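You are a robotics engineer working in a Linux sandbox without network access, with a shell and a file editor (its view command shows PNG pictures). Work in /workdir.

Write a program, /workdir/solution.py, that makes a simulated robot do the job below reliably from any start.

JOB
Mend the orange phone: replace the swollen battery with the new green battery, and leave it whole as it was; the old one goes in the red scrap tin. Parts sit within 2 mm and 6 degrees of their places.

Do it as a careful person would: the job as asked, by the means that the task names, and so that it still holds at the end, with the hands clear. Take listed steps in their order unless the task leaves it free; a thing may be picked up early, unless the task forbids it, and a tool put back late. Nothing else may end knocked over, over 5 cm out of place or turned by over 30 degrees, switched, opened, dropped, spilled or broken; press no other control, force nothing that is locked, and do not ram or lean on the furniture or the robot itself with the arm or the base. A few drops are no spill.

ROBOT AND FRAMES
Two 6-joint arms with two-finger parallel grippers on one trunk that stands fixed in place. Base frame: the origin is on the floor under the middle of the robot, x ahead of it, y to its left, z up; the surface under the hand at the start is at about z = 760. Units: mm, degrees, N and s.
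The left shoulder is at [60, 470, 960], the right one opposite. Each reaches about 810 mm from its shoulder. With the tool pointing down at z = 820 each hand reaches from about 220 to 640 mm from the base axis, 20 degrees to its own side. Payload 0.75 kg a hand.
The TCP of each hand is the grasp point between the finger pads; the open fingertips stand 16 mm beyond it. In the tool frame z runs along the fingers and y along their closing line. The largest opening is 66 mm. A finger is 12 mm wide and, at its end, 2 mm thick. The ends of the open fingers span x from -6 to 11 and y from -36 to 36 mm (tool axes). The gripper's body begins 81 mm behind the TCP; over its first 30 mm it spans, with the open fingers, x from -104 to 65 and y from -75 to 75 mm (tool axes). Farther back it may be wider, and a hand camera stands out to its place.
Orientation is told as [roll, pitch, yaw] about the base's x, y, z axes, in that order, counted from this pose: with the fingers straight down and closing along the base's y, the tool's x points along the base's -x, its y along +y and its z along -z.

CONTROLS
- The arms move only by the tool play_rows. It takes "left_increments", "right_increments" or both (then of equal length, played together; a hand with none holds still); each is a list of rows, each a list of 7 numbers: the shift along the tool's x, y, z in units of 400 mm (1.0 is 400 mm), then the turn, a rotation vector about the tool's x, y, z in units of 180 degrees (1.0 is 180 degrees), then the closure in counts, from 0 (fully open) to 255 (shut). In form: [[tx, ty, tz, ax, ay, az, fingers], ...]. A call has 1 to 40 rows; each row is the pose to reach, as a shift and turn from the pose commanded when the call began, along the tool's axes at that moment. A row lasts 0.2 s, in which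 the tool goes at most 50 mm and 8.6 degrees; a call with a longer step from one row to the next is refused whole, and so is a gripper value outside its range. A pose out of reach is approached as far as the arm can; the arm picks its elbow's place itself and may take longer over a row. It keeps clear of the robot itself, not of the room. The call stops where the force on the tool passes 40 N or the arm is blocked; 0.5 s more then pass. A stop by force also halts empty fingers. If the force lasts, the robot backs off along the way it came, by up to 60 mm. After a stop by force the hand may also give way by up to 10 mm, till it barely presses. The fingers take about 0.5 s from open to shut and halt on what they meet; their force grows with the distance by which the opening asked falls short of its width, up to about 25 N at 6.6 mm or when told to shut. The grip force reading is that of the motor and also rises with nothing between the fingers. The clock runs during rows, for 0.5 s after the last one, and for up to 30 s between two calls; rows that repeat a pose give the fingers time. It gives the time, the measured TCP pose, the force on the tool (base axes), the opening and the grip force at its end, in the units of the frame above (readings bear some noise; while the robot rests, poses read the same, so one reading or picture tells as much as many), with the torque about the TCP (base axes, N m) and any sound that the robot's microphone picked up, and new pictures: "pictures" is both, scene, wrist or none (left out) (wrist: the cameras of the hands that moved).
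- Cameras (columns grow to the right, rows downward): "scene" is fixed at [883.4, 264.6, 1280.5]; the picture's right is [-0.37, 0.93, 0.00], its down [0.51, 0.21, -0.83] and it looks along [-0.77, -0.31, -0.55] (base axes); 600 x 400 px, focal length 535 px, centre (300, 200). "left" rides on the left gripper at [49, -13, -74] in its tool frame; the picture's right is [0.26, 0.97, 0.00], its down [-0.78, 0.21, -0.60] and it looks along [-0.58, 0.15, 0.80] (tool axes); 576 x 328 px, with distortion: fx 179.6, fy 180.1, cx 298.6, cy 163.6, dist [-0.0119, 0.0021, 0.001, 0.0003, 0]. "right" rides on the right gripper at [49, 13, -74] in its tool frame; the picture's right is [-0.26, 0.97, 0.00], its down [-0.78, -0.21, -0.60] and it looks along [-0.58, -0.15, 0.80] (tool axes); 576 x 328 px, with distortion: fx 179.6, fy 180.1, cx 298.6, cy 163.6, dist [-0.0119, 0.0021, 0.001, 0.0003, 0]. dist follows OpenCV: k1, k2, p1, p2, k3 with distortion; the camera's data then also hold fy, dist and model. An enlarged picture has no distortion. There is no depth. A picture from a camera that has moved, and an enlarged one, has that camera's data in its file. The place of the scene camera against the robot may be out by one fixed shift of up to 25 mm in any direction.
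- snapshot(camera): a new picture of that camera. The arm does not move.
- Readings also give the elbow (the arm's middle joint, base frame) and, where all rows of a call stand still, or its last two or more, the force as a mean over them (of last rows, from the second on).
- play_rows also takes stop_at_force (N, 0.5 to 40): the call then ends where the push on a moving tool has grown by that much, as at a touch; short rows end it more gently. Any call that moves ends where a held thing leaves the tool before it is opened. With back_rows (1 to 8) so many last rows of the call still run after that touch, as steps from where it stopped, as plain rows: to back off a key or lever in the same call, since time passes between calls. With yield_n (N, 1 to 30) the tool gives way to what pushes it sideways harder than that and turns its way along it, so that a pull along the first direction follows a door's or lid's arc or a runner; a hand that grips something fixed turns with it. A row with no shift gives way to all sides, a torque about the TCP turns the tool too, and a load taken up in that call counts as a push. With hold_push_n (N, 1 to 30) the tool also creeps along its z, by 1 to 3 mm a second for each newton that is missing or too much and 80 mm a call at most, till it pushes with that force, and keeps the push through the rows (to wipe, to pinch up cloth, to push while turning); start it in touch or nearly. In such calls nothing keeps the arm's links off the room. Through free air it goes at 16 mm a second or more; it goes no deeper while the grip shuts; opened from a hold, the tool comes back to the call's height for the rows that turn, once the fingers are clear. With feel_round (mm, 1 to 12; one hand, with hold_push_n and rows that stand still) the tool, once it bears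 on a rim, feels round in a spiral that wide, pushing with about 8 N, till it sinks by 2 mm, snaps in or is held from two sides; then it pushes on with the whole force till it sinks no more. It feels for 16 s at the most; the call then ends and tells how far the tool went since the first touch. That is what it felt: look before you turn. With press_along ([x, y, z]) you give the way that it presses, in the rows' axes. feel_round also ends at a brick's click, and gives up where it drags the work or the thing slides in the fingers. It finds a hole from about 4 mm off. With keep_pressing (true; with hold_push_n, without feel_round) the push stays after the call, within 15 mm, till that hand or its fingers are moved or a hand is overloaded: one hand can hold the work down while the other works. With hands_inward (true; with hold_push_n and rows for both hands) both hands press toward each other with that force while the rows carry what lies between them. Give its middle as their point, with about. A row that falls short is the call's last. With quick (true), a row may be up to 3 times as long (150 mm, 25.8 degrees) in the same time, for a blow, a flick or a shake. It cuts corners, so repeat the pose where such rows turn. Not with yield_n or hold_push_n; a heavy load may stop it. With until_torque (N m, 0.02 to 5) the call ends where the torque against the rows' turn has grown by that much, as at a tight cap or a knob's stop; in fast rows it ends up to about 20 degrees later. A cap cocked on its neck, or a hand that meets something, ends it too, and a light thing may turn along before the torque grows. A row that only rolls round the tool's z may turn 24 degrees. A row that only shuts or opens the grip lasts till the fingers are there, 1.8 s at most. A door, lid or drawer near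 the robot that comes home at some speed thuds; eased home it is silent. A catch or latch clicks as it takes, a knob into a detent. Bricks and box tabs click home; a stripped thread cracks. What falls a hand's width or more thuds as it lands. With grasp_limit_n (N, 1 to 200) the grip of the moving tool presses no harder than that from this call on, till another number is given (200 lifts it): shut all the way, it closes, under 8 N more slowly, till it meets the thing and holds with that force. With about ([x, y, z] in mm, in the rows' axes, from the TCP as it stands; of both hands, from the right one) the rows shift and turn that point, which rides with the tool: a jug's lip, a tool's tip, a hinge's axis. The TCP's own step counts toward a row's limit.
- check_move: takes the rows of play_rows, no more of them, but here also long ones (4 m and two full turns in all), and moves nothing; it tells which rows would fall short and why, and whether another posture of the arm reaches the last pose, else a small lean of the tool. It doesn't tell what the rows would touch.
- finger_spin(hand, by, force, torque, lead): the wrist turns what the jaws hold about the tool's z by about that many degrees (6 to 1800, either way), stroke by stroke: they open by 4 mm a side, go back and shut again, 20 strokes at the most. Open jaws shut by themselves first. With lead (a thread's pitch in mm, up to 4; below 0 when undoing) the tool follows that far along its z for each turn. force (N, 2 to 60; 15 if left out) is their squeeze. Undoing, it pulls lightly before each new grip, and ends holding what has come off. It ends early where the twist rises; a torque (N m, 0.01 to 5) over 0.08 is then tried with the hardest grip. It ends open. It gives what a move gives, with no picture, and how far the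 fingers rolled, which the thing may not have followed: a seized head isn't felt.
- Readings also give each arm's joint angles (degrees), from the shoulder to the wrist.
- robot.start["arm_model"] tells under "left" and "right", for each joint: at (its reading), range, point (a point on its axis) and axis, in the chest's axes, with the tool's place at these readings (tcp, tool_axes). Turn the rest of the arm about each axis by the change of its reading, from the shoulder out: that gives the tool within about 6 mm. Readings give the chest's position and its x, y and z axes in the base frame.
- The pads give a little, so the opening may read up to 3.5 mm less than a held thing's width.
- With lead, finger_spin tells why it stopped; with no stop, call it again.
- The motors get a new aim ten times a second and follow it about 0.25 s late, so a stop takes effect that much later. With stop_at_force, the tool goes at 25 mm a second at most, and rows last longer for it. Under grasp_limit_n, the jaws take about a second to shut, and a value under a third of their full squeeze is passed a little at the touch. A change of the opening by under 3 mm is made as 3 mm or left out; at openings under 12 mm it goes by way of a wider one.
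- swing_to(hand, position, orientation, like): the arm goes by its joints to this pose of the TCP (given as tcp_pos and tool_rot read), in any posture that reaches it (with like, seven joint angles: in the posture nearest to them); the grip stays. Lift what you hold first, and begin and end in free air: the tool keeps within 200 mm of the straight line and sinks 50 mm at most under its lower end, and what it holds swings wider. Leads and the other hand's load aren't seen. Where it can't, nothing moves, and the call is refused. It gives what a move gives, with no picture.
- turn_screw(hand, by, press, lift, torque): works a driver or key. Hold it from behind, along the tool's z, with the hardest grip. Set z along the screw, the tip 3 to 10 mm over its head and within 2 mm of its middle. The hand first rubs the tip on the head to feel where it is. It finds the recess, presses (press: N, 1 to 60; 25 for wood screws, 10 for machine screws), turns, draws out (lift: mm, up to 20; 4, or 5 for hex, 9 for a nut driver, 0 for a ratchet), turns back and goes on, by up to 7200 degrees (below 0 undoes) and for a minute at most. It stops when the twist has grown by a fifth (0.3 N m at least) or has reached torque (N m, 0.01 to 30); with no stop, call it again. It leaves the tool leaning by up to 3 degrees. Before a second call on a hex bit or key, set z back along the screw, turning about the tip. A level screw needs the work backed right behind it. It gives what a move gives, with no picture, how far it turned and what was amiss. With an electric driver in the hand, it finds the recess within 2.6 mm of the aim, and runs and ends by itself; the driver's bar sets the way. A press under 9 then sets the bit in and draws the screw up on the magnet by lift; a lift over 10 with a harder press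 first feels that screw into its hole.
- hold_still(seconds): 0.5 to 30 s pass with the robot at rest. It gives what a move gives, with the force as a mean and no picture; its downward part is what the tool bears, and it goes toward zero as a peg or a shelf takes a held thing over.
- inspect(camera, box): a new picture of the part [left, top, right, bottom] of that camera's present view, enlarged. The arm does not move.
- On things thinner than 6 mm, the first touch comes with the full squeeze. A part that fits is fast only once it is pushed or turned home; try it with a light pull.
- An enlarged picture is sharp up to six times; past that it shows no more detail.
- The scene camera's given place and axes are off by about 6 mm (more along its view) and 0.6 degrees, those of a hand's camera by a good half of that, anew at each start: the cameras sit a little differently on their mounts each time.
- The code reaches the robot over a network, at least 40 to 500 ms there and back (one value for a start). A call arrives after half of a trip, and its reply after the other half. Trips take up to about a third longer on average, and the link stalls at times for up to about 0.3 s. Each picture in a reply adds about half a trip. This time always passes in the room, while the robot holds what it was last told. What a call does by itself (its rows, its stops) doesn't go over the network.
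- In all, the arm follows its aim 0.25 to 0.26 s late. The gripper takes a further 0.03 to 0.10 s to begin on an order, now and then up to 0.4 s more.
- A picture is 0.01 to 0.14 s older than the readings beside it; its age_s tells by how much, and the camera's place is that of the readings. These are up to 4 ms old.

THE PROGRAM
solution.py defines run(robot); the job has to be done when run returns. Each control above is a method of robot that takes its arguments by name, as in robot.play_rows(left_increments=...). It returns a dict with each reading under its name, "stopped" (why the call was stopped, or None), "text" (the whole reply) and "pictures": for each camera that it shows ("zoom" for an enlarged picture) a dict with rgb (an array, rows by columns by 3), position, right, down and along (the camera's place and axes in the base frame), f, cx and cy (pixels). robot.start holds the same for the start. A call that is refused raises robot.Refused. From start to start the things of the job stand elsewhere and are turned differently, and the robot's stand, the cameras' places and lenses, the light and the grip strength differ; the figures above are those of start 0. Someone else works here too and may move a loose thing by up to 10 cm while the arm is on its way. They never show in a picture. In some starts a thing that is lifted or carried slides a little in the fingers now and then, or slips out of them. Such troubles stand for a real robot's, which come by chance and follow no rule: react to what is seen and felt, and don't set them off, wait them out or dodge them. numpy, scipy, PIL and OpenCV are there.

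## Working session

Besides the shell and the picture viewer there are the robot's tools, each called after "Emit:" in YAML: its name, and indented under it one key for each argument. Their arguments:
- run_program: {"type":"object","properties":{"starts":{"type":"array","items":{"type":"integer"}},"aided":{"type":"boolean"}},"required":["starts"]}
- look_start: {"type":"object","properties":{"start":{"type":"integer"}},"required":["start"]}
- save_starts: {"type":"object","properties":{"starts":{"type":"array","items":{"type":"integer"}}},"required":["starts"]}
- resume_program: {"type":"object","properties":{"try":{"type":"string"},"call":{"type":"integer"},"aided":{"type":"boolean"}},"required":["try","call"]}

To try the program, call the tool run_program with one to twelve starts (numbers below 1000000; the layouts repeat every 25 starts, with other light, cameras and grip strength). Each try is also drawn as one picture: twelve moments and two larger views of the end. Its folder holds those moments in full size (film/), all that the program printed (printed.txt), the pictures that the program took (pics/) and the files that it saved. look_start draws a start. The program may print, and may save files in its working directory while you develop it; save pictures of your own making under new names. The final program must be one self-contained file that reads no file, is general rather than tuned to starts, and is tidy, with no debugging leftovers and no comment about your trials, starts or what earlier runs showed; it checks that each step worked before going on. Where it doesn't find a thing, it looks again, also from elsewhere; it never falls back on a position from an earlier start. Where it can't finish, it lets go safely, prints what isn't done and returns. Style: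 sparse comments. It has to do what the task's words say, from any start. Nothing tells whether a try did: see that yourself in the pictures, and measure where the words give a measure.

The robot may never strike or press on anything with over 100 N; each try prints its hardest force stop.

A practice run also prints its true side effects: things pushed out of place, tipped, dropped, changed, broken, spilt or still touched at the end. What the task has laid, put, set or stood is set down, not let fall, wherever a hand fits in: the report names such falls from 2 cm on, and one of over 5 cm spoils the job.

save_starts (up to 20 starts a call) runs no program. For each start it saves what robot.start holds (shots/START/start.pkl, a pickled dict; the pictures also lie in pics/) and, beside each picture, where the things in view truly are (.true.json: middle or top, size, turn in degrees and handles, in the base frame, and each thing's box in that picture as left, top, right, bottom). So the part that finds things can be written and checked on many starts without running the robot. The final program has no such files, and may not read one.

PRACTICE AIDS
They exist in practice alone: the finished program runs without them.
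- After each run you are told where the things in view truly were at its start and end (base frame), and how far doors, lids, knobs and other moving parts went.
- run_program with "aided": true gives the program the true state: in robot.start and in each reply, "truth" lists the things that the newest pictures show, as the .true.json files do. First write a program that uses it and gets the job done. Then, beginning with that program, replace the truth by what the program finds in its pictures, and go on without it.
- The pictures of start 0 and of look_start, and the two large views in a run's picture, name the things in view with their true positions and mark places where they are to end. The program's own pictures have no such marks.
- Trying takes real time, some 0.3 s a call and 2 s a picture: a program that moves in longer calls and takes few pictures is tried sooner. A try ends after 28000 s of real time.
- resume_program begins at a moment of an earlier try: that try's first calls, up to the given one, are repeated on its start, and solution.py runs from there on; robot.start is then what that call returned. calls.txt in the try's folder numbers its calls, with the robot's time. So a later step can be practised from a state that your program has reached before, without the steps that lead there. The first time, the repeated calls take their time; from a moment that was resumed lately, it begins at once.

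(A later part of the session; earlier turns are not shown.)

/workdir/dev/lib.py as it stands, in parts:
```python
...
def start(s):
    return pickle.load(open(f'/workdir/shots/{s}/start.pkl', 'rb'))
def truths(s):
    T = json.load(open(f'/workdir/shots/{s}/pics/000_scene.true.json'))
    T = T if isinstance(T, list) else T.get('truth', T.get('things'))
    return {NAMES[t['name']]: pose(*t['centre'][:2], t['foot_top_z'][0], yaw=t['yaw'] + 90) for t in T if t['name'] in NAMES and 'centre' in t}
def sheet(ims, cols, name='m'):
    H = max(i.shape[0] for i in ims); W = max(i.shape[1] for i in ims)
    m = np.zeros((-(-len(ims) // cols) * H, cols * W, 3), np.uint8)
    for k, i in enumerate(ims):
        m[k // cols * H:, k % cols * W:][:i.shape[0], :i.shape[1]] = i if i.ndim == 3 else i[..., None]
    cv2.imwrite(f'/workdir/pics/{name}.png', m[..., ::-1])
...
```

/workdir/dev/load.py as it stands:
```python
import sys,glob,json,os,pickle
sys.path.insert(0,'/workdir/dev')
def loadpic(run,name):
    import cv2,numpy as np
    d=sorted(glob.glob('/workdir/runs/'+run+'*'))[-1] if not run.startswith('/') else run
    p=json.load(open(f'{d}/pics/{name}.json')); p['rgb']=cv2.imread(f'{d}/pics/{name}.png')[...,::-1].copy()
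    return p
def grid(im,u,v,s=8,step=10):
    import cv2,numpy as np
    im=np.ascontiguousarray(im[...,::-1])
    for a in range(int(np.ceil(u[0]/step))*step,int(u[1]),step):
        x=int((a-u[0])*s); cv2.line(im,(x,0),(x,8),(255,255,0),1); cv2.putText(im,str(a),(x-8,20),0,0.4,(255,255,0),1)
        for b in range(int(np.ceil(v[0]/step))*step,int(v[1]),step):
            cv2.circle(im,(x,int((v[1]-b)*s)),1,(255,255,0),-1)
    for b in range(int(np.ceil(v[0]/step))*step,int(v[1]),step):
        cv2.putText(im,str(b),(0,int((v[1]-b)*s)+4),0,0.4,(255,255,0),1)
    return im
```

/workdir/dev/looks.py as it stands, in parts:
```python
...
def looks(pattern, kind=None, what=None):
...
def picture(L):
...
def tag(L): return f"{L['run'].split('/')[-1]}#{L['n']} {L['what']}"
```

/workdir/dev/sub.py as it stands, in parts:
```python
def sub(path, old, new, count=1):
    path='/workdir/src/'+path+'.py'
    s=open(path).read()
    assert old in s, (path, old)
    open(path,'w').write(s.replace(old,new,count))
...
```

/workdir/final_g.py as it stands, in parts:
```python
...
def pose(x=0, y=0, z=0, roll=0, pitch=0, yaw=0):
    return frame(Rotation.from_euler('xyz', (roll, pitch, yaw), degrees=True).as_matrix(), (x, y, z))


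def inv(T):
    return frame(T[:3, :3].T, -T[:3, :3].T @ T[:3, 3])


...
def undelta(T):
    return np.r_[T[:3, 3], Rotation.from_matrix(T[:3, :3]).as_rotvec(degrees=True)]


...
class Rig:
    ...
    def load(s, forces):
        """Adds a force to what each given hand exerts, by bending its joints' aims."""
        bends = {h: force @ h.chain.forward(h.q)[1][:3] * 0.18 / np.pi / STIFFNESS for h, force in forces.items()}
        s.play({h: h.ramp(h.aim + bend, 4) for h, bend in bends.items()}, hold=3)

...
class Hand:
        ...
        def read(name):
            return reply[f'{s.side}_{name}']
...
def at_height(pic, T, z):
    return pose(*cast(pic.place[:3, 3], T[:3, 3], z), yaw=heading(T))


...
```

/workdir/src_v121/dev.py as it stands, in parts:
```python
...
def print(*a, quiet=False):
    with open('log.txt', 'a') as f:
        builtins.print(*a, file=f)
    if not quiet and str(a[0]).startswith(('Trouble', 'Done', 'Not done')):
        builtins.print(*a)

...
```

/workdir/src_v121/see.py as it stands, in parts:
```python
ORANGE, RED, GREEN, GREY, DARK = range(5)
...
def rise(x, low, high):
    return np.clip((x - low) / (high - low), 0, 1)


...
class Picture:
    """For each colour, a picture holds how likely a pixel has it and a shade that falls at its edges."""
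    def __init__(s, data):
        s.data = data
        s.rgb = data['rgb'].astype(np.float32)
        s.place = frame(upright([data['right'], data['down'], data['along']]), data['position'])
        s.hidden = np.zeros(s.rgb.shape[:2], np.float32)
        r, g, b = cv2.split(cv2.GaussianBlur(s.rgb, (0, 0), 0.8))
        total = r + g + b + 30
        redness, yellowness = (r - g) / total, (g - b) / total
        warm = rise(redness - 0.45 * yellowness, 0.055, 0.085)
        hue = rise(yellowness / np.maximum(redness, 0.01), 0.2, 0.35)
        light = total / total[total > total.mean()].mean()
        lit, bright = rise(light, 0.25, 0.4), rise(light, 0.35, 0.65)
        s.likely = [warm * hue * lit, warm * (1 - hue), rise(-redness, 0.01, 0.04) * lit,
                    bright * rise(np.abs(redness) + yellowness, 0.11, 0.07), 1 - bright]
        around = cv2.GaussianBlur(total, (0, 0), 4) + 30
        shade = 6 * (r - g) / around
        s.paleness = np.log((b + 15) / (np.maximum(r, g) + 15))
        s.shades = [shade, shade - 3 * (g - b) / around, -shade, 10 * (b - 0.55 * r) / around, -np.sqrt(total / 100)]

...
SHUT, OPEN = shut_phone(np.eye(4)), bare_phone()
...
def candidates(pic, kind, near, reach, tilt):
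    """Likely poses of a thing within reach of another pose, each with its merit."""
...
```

View /workdir/pics/chk309.png

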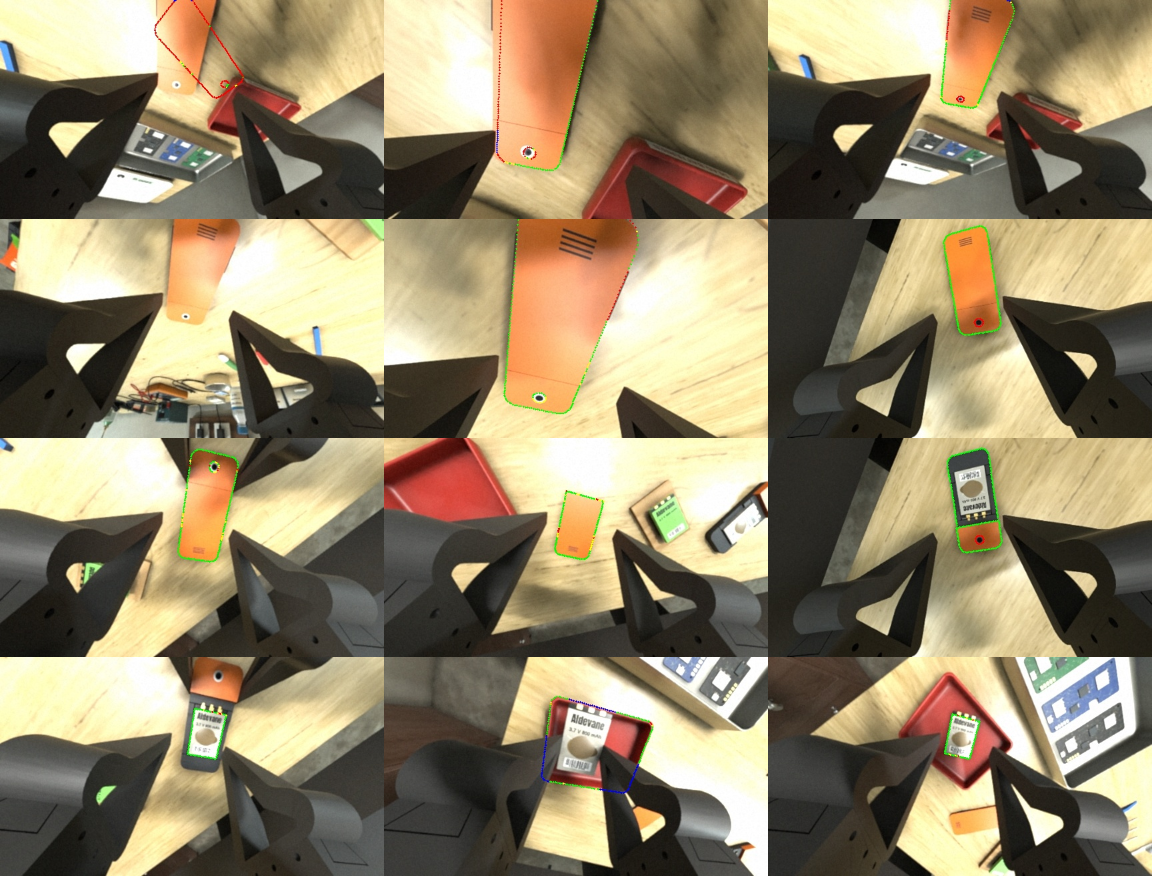

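```bash
cd /workdir && cat dev/looks.py; ls runs/*/looks.pkl | wc -l; cat > /tmp/scan.py <<'E'
import sys
sys.path.insert(0,'dev')
from load import *
exec(''.join(open(f'src/{n}.py').read() for n in 'geo see arm bench plan'.split()))
np.set_printoptions(suppress=True,precision=2,linewidth=200)
rows={}
for d in sorted(glob.glob('runs/*')):
    st=d.split('start')[1]
    if st in rows or not st.isdigit(): continue
    r=[]
    for side in('left','right'):
        P=sorted(glob.glob(d+f'/pics/*_{side}.png'))
        if len(P)<3: r+= [np.nan]*3; continue
        im0=cv2.imread(P[0])
        r+=[np.mean([(cv2.imread(p)[...,2]>250).mean() for p in P[1:7]]),(im0[...,2]>250).mean(),im0.mean()]
    if not np.isnan(r[0]): rows[st]=r
for st,r in sorted(rows.items(),key=lambda x:-np.nanmax([x[1][0],x[1][3]]))[:14]: print(st,np.array(r))
A=np.array(list(rows.values())); A=np.vstack([A[:,:3],A[:,3:]]); A=A[~np.isnan(A[:,0])]
print(len(rows),np.corrcoef(A.T),np.percentile(A,[50,90,99],axis=0))
E
python3 /tmp/scan.py
```

```text
exec(open('/workdir/dev/lib.py').read())
def looks(pattern, kind=None, what=None):
    out = []
    for run in sorted(sum((glob.glob(f'/workdir/runs/{p}*') for p in pattern.split()), [])):
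        if not os.path.exists(run + '/looks.pkl'): continue
        f = open(run + '/looks.pkl', 'rb')
        while True:
            try: L = pickle.load(f)
            except EOFError: break
            if (kind is None or L['kind'] in kind.split()) and (what is None or L['what'] in what.split()):
                L['run'] = run; out.append(L)
    return out
def picture(L):
    calls = [int(l.split()[0]) for l in open(L['run'] + '/calls.txt') if l.split()[-1] in ('inspect', 'snapshot')]
    fs = [f for f in sorted(glob.glob(f"{L['run']}/pics/*.png"), key=lambda f: int(f.split('/')[-1].split('_')[0])) if '/000_' not in f]
    if L['n'] not in calls or len(fs) != len(calls): return None
    fs = fs[calls.index(L['n']):]
    d = loadpic(fs[0][:-4])
    d = {**d.get('camera', {}), **d}
    pic = Picture(d); pic.place = L["place"]
    pic.hidden = cv2.imdecode(L['hidden'], 0).astype(np.float32)
    return pic
def tag(L): return f"{L['run'].split('/')[-1]}#{L['n']} {L['what']}"
196
244 [  0.03   0.01  91.04   0.27   0.31 134.47]
309 [  0.21   0.16 107.73    nan    nan    nan]
311 [  0.     0.01  91.81   0.14   0.08 108.86]
237 [  0.1    0.06 101.03   0.     0.    79.68]
196 [  0.     0.01  80.68   0.07   0.02 111.73]
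198 [ 0.    0.   67.34  0.07  0.   78.67]
174 [  0.06   0.06 107.78   0.     0.    94.52]
271 [  0.     0.    74.89   0.04   0.03 111.36]
186 [ 0.    0.   82.56  0.04  0.01 94.  ]
283 [  0.     0.    83.83   0.03   0.   112.01]
260 [  0.     0.    62.03   0.03   0.05 115.42]
134 [ 0.02  0.02 83.18   nan   nan   nan]
193 [ 0.01  0.   85.01  0.02  0.01 97.24]
154 [  0.     0.01  87.08   0.02   0.01 108.64]
136 [[1.   0.9  0.37]
 [0.9  1.   0.43]
 [0.37 0.43 1.  ]] [[  0.     0.    83.85]
 [  0.01   0.01 107.77]
 [  0.12   0.07 117.78]]
```

Emit:
save_starts:
  starts: [3020,3021,3022,3023,3024,3025,3026,3027,3028,3029,3030,3031,3032,3033,3034,3035,3036,3037,3038,3039]

```text
shots/3020: start.pkl, pics/000_scene.true.json, pics/000_right.true.json, pics/000_left.true.json
shots/3021: start.pkl, pics/000_scene.true.json, pics/000_right.true.json, pics/000_left.true.json
shots/3022: start.pkl, pics/000_scene.true.json, pics/000_right.true.json, pics/000_left.true.json
shots/3023: start.pkl, pics/000_scene.true.json, pics/000_right.true.json, pics/000_left.true.json
shots/3024: start.pkl, pics/000_scene.true.json, pics/000_right.true.json, pics/000_left.true.json
shots/3025: start.pkl, pics/000_scene.true.json, pics/000_right.true.json, pics/000_left.true.json
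shots/3026: start.pkl, pics/000_scene.true.json, pics/000_right.true.json, pics/000_left.true.json
shots/3027: start.pkl, pics/000_scene.true.json, pics/000_right.true.json, pics/000_left.true.json
shots/3028: start.pkl, pics/000_scene.true.json, pics/000_right.true.json, pics/000_left.true.json
shots/3029: start.pkl, pics/000_scene.true.json, pics/000_right.true.json, pics/000_left.true.json
shots/3030: start.pkl, pics/000_scene.true.json, pics/000_right.true.json, pics/000_left.true.json
shots/3031: start.pkl, pics/000_scene.true.json, pics/000_right.true.json, pics/000_left.true.json
shots/3032: start.pkl, pics/000_scene.true.json, pics/000_right.true.json, pics/000_left.true.json
shots/3033: start.pkl, pics/000_scene.true.json, pics/000_right.true.json, pics/000_left.true.json
shots/3034: start.pkl, pics/000_scene.true.json, pics/000_right.true.json, pics/000_left.true.json
shots/3035: start.pkl, pics/000_scene.true.json, pics/000_right.true.json, pics/000_left.true.json
shots/3036: start.pkl, pics/000_scene.true.json, pics/000_right.true.json, pics/000_left.true.json
shots/3037: start.pkl, pics/000_scene.true.json, pics/000_right.true.json, pics/000_left.true.json
shots/3038: start.pkl, pics/000_scene.true.json, pics/000_right.true.json, pics/000_left.true.json
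shots/3039: start.pkl, pics/000_scene.true.json, pics/000_right.true.json, pics/000_left.true.json
```

Emit:
save_starts:
  starts: [3040,3041,3042,3043,3044,3045,3046,3047,3048,3049,3050,3051,3052,3053,3054,3055,3056,3057,3058,3059]

```text
shots/3040: start.pkl, pics/000_scene.true.json, pics/000_right.true.json, pics/000_left.true.json
shots/3041: start.pkl, pics/000_scene.true.json, pics/000_right.true.json, pics/000_left.true.json
shots/3042: start.pkl, pics/000_scene.true.json, pics/000_right.true.json, pics/000_left.true.json
shots/3043: start.pkl, pics/000_scene.true.json, pics/000_right.true.json, pics/000_left.true.json
shots/3044: start.pkl, pics/000_scene.true.json, pics/000_right.true.json, pics/000_left.true.json
shots/3045: start.pkl, pics/000_scene.true.json, pics/000_right.true.json, pics/000_left.true.json
shots/3046: start.pkl, pics/000_scene.true.json, pics/000_right.true.json, pics/000_left.true.json
shots/3047: start.pkl, pics/000_scene.true.json, pics/000_right.true.json, pics/000_left.true.json
shots/3048: start.pkl, pics/000_scene.true.json, pics/000_right.true.json, pics/000_left.true.json
shots/3049: start.pkl, pics/000_scene.true.json, pics/000_right.true.json, pics/000_left.true.json
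shots/3050: start.pkl, pics/000_scene.true.json, pics/000_right.true.json, pics/000_left.true.json
shots/3051: start.pkl, pics/000_scene.true.json, pics/000_right.true.json, pics/000_left.true.json
shots/3052: start.pkl, pics/000_scene.true.json, pics/000_right.true.json, pics/000_left.true.json
shots/3053: start.pkl, pics/000_scene.true.json, pics/000_right.true.json, pics/000_left.true.json
shots/3054: start.pkl, pics/000_scene.true.json, pics/000_right.true.json, pics/000_left.true.json
shots/3055: start.pkl, pics/000_scene.true.json, pics/000_right.true.json, pics/000_left.true.json
shots/3056: start.pkl, pics/000_scene.true.json, pics/000_right.true.json, pics/000_left.true.json
shots/3057: start.pkl, pics/000_scene.true.json, pics/000_right.true.json, pics/000_left.true.json
shots/3058: start.pkl, pics/000_scene.true.json, pics/000_right.true.json, pics/000_left.true.json
shots/3059: start.pkl, pics/000_scene.true.json, pics/000_right.true.json, pics/000_left.true.json
```

Emit:
save_starts:
  starts: [3060,3061,3062,3063,3064,3065,3066,3067,3068,3069,3070,3071,3072,3073,3074,3075,3076,3077,3078,3079]

```text
shots/3060: start.pkl, pics/000_scene.true.json, pics/000_right.true.json, pics/000_left.true.json
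shots/3061: start.pkl, pics/000_scene.true.json, pics/000_right.true.json, pics/000_left.true.json
shots/3062: start.pkl, pics/000_scene.true.json, pics/000_right.true.json, pics/000_left.true.json
shots/3063: start.pkl, pics/000_scene.true.json, pics/000_right.true.json, pics/000_left.true.json
shots/3064: start.pkl, pics/000_scene.true.json, pics/000_right.true.json, pics/000_left.true.json
shots/3065: start.pkl, pics/000_scene.true.json, pics/000_right.true.json, pics/000_left.true.json
shots/3066: start.pkl, pics/000_scene.true.json, pics/000_right.true.json, pics/000_left.true.json
shots/3067: start.pkl, pics/000_scene.true.json, pics/000_right.true.json, pics/000_left.true.json
shots/3068: start.pkl, pics/000_scene.true.json, pics/000_right.true.json, pics/000_left.true.json
shots/3069: start.pkl, pics/000_scene.true.json, pics/000_right.true.json, pics/000_left.true.json
shots/3070: start.pkl, pics/000_scene.true.json, pics/000_right.true.json, pics/000_left.true.json
shots/3071: start.pkl, pics/000_scene.true.json, pics/000_right.true.json, pics/000_left.true.json
shots/3072: start.pkl, pics/000_scene.true.json, pics/000_right.true.json, pics/000_left.true.json
shots/3073: start.pkl, pics/000_scene.true.json, pics/000_right.true.json, pics/000_left.true.json
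shots/3074: start.pkl, pics/000_scene.true.json, pics/000_right.true.json, pics/000_left.true.json
shots/3075: start.pkl, pics/000_scene.true.json, pics/000_right.true.json, pics/000_left.true.json
shots/3076: start.pkl, pics/000_scene.true.json, pics/000_right.true.json, pics/000_left.true.json
shots/3077: start.pkl, pics/000_scene.true.json, pics/000_right.true.json, pics/000_left.true.json
shots/3078: start.pkl, pics/000_scene.true.json, pics/000_right.true.json, pics/000_left.true.json
shots/3079: start.pkl, pics/000_scene.true.json, pics/000_right.true.json, pics/000_left.true.json
```

Emit:
save_starts:
  starts: [3080,3081,3082,3083,3084,3085,3086,3087,3088,3089,3090,3091,3092,3093,3094,3095,3096,3097,3098,3099]

```text
shots/3080: start.pkl, pics/000_scene.true.json, pics/000_right.true.json, pics/000_left.true.json
shots/3081: start.pkl, pics/000_scene.true.json, pics/000_right.true.json, pics/000_left.true.json
shots/3082: start.pkl, pics/000_scene.true.json, pics/000_right.true.json, pics/000_left.true.json
shots/3083: start.pkl, pics/000_scene.true.json, pics/000_right.true.json, pics/000_left.true.json
shots/3084: start.pkl, pics/000_scene.true.json, pics/000_right.true.json, pics/000_left.true.json
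shots/3085: start.pkl, pics/000_scene.true.json, pics/000_right.true.json, pics/000_left.true.json
shots/3086: start.pkl, pics/000_scene.true.json, pics/000_right.true.json, pics/000_left.true.json
shots/3087: start.pkl, pics/000_scene.true.json, pics/000_right.true.json, pics/000_left.true.json
shots/3088: start.pkl, pics/000_scene.true.json, pics/000_right.true.json, pics/000_left.true.json
shots/3089: start.pkl, pics/000_scene.true.json, pics/000_right.true.json, pics/000_left.true.json
shots/3090: start.pkl, pics/000_scene.true.json, pics/000_right.true.json, pics/000_left.true.json
shots/3091: start.pkl, pics/000_scene.true.json, pics/000_right.true.json, pics/000_left.true.json
shots/3092: start.pkl, pics/000_scene.true.json, pics/000_right.true.json, pics/000_left.true.json
shots/3093: start.pkl, pics/000_scene.true.json, pics/000_right.true.json, pics/000_left.true.json
shots/3094: start.pkl, pics/000_scene.true.json, pics/000_right.true.json, pics/000_left.true.json
shots/3095: start.pkl, pics/000_scene.true.json, pics/000_right.true.json, pics/000_left.true.json
shots/3096: start.pkl, pics/000_scene.true.json, pics/000_right.true.json, pics/000_left.true.json
shots/3097: start.pkl, pics/000_scene.true.json, pics/000_right.true.json, pics/000_left.true.json
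shots/3098: start.pkl, pics/000_scene.true.json, pics/000_right.true.json, pics/000_left.true.json
shots/3099: start.pkl, pics/000_scene.true.json, pics/000_right.true.json, pics/000_left.true.json
```

```bash
cd /workdir && cat > /tmp/scan2.py <<'E'
import glob,cv2,numpy as np
np.set_printoptions(suppress=True,precision=2,linewidth=200)
rows={}
for d in glob.glob('shots/*'):
    ims=[cv2.imread(d+f'/pics/000_{c}.png') for c in('left','right','scene')]
    if any(i is None for i in ims): continue
    rows[d[6:]]=np.array([(i[...,2]>250).mean() for i in ims]+[i.mean() for i in ims])
print(len(rows))
for name,key in (('hand clip',lambda r:-r[:2].max()),('scene clip',lambda r:-r[2]),('dark',lambda r:r[3:].min())):
    print(name)
    for st,r in sorted(rows.items(),key=lambda x:key(x[1]))[:8 if name[0]=='h' else 4]: print('  ',st,r)
E
python3 /tmp/scan2.py; cat dev/lib.py | head -20
```

```text
211
hand clip
   2000 [  0.02   0.22   0.01  97.88 125.61  98.25]
   1109 [  0.12   0.16   0.    96.35 122.62  80.55]
   3037 [  0.15   0.01   0.01 107.   100.2   86.76]
   2010 [  0.01   0.11   0.    96.41 124.06  91.22]
   1040 [  0.     0.11   0.    66.87 127.08  86.76]
   3083 [  0.11   0.08   0.   103.52 125.27  98.58]
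   1015 [ 0.11  0.    0.   94.49 86.99 78.82]
   1090 [  0.1    0.03   0.02 102.99 112.67 113.49]
scene clip
   6 [  0.01   0.     0.17  94.14 109.34 114.12]
   3010 [  0.     0.02   0.11  74.35 110.87 114.94]
   1099 [  0.     0.01   0.09  74.31 105.28 117.03]
   2012 [ 0.    0.    0.04 89.85 93.99 98.48]
dark
   26 [ 0.    0.    0.   76.36 56.93 69.37]
   3015 [ 0.    0.    0.   58.34 78.98 73.73]
   55 [ 0.    0.    0.   76.7  87.47 58.52]
   3046 [ 0.    0.    0.   84.37 98.51 58.94]
import pickle, json, glob, sys, os
G = {'__name__': 'lib'}
for f in os.environ.get('SRC', 'geo see').split():
    exec(compile(open(f'/workdir/src/{f}.py').read(), f'/workdir/src/{f}.py', 'exec'), globals())
np.set_printoptions(suppress=True, precision=1, linewidth=200)
NAMES = {'orange phone': 'phone', 'orange battery door': 'door', 'swollen battery': 'old', 'new green battery': 'new', 'red scrap tin': 'tin', 'battery rest': 'rest'}
def start(s):
    return pickle.load(open(f'/workdir/shots/{s}/start.pkl', 'rb'))
def truths(s):
    T = json.load(open(f'/workdir/shots/{s}/pics/000_scene.true.json'))
    T = T if isinstance(T, list) else T.get('truth', T.get('things'))
    return {NAMES[t['name']]: pose(*t['centre'][:2], t['foot_top_z'][0], yaw=t['yaw'] + 90) for t in T if t['name'] in NAMES and 'centre' in t}
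def sheet(ims, cols, name='m'):
    H = max(i.shape[0] for i in ims); W = max(i.shape[1] for i in ims)
    m = np.zeros((-(-len(ims) // cols) * H, cols * W, 3), np.uint8)
    for k, i in enumerate(ims):
        m[k // cols * H:, k % cols * W:][:i.shape[0], :i.shape[1]] = i if i.ndim == 3 else i[..., None]
    cv2.imwrite(f'/workdir/pics/{name}.png', m[..., ::-1])
def loadpic(path):
    p = json.load(open(path + '.json')); p['rgb'] = cv2.imread(path + '.png')[..., ::-1].copy()
```

```bash
cd /workdir && cp src/see.py /tmp/see_before.py && cat > /tmp/ed.py <<'E'
exec(open('/workdir/dev/sub.py').read())
sub('see','''        warm = rise(redness - 0.45 * yellowness, 0.055, 0.085)
''','''        usual = np.percentile(redness[total > total.mean()], 75)
        overexposed = rise(r, 244, 251) * rise(redness - usual, 0.015, 0.035)
        warm = np.maximum(rise(redness - 0.45 * yellowness, 0.055, 0.085), overexposed)
''')
E
python3 /tmp/ed.py; cp /tmp/see_before.py src/seeb.py; cat > /tmp/ev.py <<'E'
exec(open('/workdir/dev/looks.py').read())
out={};tiles=[]
for L in looks('*start309 *start244 *start237 *start196 *start198 *start174',what='wide'):
    pic=picture(L)
    if pic is None or (pic.rgb[...,0]>250).mean()<0.03: continue
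    k=globals()[L['kind']]
    if ORANGE not in k.patches and RED not in k.patches: continue
    f=candidates(pic,k,L['expected'],130,2)
    b=max(f,key=lambda f:f[0]) if f else None
    print(tag(L),L['kind'],pic.found[:2],None if b is None or L['T'] is None else rel_ if 0 else undelta(inv(L['T'])@b[1])[[0,1,5]])
    tiles+=[cv2.resize(pic.rgb.astype(np.uint8),(288,164)),cv2.resize((pic.likely[0]*255).astype(np.uint8),(288,164))]
sheet(tiles[:20]+tiles[-12:],4)
E
SRC="geo seeb" python3 /tmp/ev.py > /tmp/a.txt; python3 /tmp/ev.py > /tmp/b.txt; paste /tmp/a.txt <(cut -d' ' -f4- /tmp/b.txt)
```

```text
079_start174#18 wide SHUT [[0.87, 0.93]] [0. 0. 0.]	[[0.89, 0.95]] [-0. -0.  0.]
079_start174#58 wide SHUT [[0.94, 0.93]] [-0. -0.  0.]	[[0.94, 0.93]] [-0. -0.  0.]
079_start174#94 wide DOOR [[0.98, 1.0]] [0. 0. 0.]	[[0.98, 1.0]] [0. 0. 0.]
079_start174#134 wide TIN [[0.52, 1.0]] [0. 0. 0.]	[[0.52, 1.0]] [0. 0. 0.]
079_start174#151 wide TIN [[0.66, 1.0]] [0. 0. 0.]	[[0.66, 1.0]] [0. 0. 0.]
079_start174#204 wide DOOR [[0.97, 1.0]] [0. 0. 0.]	[[0.97, 1.0]] [0. 0. 0.]
079_start174#217 wide OPEN [[0.72, 0.92]] [0. 0. 0.]	[[0.72, 0.92]] [0. 0. 0.]
084_start196#73 wide SHUT [[0.91, 0.9]] [0. 0. 0.]	[[0.91, 0.9]] [0. 0. 0.]
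084_start196#120 wide OPEN [[0.82, 0.92]] [0. 0. 0.]	[[0.82, 0.92]] [0. 0. 0.]
084_start196#190 wide OPEN [[0.61, 0.95]] [0. 0. 0.]	[[0.61, 0.95]] [0. 0. 0.]
084_start198#49 wide SHUT [[0.94, 0.87]] [0. 0. 0.]	[[0.94, 0.87]] [0. 0. 0.]
084_start198#97 wide OPEN [[0.8, 0.92]] [0. 0. 0.]	[[0.8, 0.92]] [0. 0. 0.]
084_start198#194 wide OPEN [[0.47, 0.99]] [0. 0. 0.]	[[0.47, 0.99]] [0. 0. 0.]
085_start196#108 wide SHUT [[0.85, 0.98]] [0. 0. 0.]	[[0.89, 0.98]] [0. 0. 0.]
085_start196#163 wide SHUT [[0.95, 0.93]] [0. 0. 0.]	[[0.95, 0.93]] [0. 0. 0.]
085_start196#168 wide SHUT [[0.84, 0.95]] [0. 0. 0.]	[[0.86, 0.95]] [0. 0. 0.]
085_start196#225 wide SHUT [[0.92, 0.96]] [0. 0. 0.]	[[0.92, 0.96]] [0. 0. 0.]
085_start196#261 wide SHUT [[0.8, 0.92]] [0. 0. 0.]	[[0.82, 0.92]] [0. 0. 0.]
085_start196#396 wide SHUT [[0.89, 0.89]] [0. 0. 0.]	[[0.89, 0.89]] [0. 0. 0.]
085_start196#440 wide SHUT [[0.76, 0.86]] [0. 0. 0.]	[[0.77, 0.87]] [ 0.  0. -0.]
122_start309#11 wide SHUT [] None	[] None
122_start309#12 wide SHUT [] None	[[0.6, 0.95]] [-5.8 -1.2  0.2]
122_start309#19 wide SHUT [[0.59, 0.83]] [0. 0. 0.]	[[0.88, 0.82]] [-0.  0.  0.]
122_start309#49 wide SHUT [] None	[[0.8, 0.81]] None
122_start309#50 wide SHUT [[0.62, 0.91]] [0. 0. 0.]	[[0.88, 0.91]] [0. 0. 0.]
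122_start309#54 wide SHUT [[0.95, 0.92]] [0. 0. 0.]	[[0.95, 0.92]] [0. 0. 0.]
122_start309#68 wide SHUT [[0.63, 0.98]] [ 0.  0. -0.]	[[0.94, 0.98]] [ 0.  0. -0.]
122_start309#103 wide DOOR [[0.54, 0.99]] [0. 0. 0.]	[[0.92, 0.99]] [ 0.  0. -0.]
122_start309#156 wide TIN [[0.39, 0.99], [0.36, 0.99]] [0. 0. 0.]	[[0.39, 0.99], [0.36, 0.99]] [0. 0. 0.]
122_start309#174 wide TIN [[0.64, 0.99]] [0. 0. 0.]	[[0.64, 0.99]] [0. 0. 0.]
122_start309#246 wide DOOR [[0.25, 0.95]] [0. 0. 0.]	[[0.83, 0.95]] [0. 0. 0.]
122_start309#266 wide DOOR [] None	[[0.87, 0.9]] None
122_start309#267 wide DOOR [[0.95, 1.0]] [0. 0. 0.]	[[0.95, 1.0]] [0. 0. 0.]
122_start309#323 wide SHUT [] None	[[0.85, 0.84]] None
122_start309#324 wide SHUT [[0.67, 0.92]] [0. 0. 0.]	[[0.91, 0.94]] [-0.2  0.1 -0.1]
122_start309#355 wide SHUT [[0.61, 0.88]] [0. 0. 0.]	[[0.75, 0.89]] [0. 0. 0.]
```

View /workdir/pics/m.png

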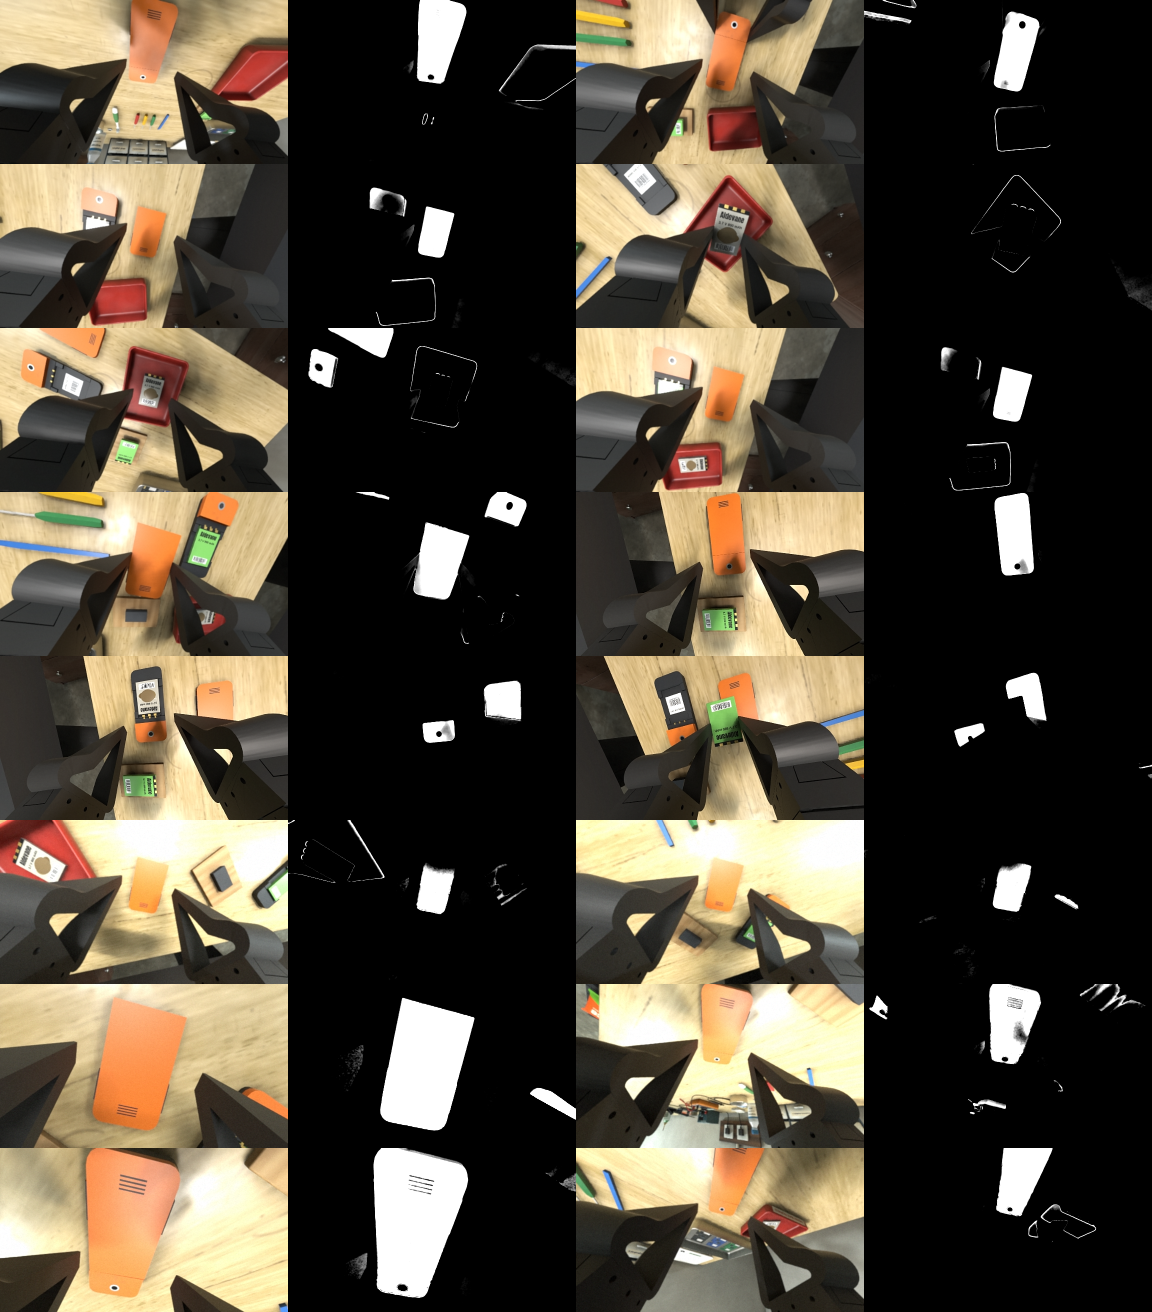

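```bash
cd /workdir && sed -i 's/overexposed = rise(r, 244, 251)/overexposed = rise(r, 228, 245)/' src/see.py && python3 /tmp/ev.py > /tmp/c.txt; diff /tmp/b.txt /tmp/c.txt | grep '^>' | cut -c1-100; cat > /tmp/ev2.py <<'E'
exec(open('/workdir/dev/lib.py').read())
res={}
for s in sorted(os.listdir('shots'),key=int):
    try: st=start(s); tr=truths(s)
    except Exception as e: continue
    pic=Picture(st['pictures']['scene'])
    if (pic.rgb[...,0]>228).mean()<0.01 or 'phone' not in tr: continue
    f=candidates(pic,SHUT,pose(420,60,760),330,3)
    b=max(f,key=lambda f:f[0]) if f else None
    res[s]=(0,999) if b is None else (round(b[0],2),round(np.linalg.norm((at_height(pic,b[1],760)-tr['phone'])[:2,3])))
pickle.dump(res,open(sys.argv[1],'wb'))
E
(SRC="geo seeb" timeout 550 python3 /tmp/ev2.py /tmp/ra.pkl & timeout 550 python3 /tmp/ev2.py /tmp/rb.pkl; wait); python3 -c "
import pickle
a,b=[pickle.load(open(f'/tmp/r{x}.pkl','rb')) for x in 'ab']
print(len(a))
for s in a:
    if abs(a[s][0]-b[s][0])>0.02 or b[s][1]>45 or b[s][0]<1.5: print(s,[float(x) for x in a[s]],[float(x) for x in b[s]])
"; rm src/seeb.py; sh mk.sh
```

```text
> 079_start174#204 wide DOOR [[0.98, 1.0]] [0. 0. 0.]
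> 085_start196#163 wide SHUT [[0.96, 0.93]] [0. 0. 0.]
> 085_start196#168 wide SHUT [[0.87, 0.95]] [0. 0. 0.]
> 085_start196#225 wide SHUT [[0.93, 0.96]] [0. 0. 0.]
> 085_start196#261 wide SHUT [[0.83, 0.96]] [-0. -0. -0.]
> 122_start309#49 wide SHUT [[0.81, 0.81]] None
> 122_start309#68 wide SHUT [[0.95, 0.98]] [ 0.  0. -0.]
> 122_start309#103 wide DOOR [[0.93, 0.99]] [ 0.  0. -0.]
> 122_start309#266 wide DOOR [[0.88, 0.9]] None
> 122_start309#324 wide SHUT [[0.92, 0.94]] [-0.2  0.1 -0.1]
> 122_start309#355 wide SHUT [[0.76, 0.89]] [ 0. -0.  0.]Traceback (most recent call last):
  File "/tmp/ev2.py", line 10, in <module>
    res[s]=(0,999) if b is None else (round(b[0],2),round(np.linalg.norm((at_height(pic,b[1],760)-tr['phone'])[:2,3])))
                                                                          ^^^^^^^^^
NameError: name 'at_height' is not defined
Traceback (most recent call last):
  File "/tmp/ev2.py", line 10, in <module>
    res[s]=(0,999) if b is None else (round(b[0],2),round(np.linalg.norm((at_height(pic,b[1],760)-tr['phone'])[:2,3])))
                                                                          ^^^^^^^^^
NameError: name 'at_height' is not defined
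Traceback (most recent call last):
  File "<string>", line 3, in <module>
    a,b=[pickle.load(open(f'/tmp/r{x}.pkl','rb')) for x in 'ab']
                     ~~~~^^^^^^^^^^^^^^^^^^^^^^^
FileNotFoundError: [Errno 2] No such file or directory: '/tmp/ra.pkl'
```

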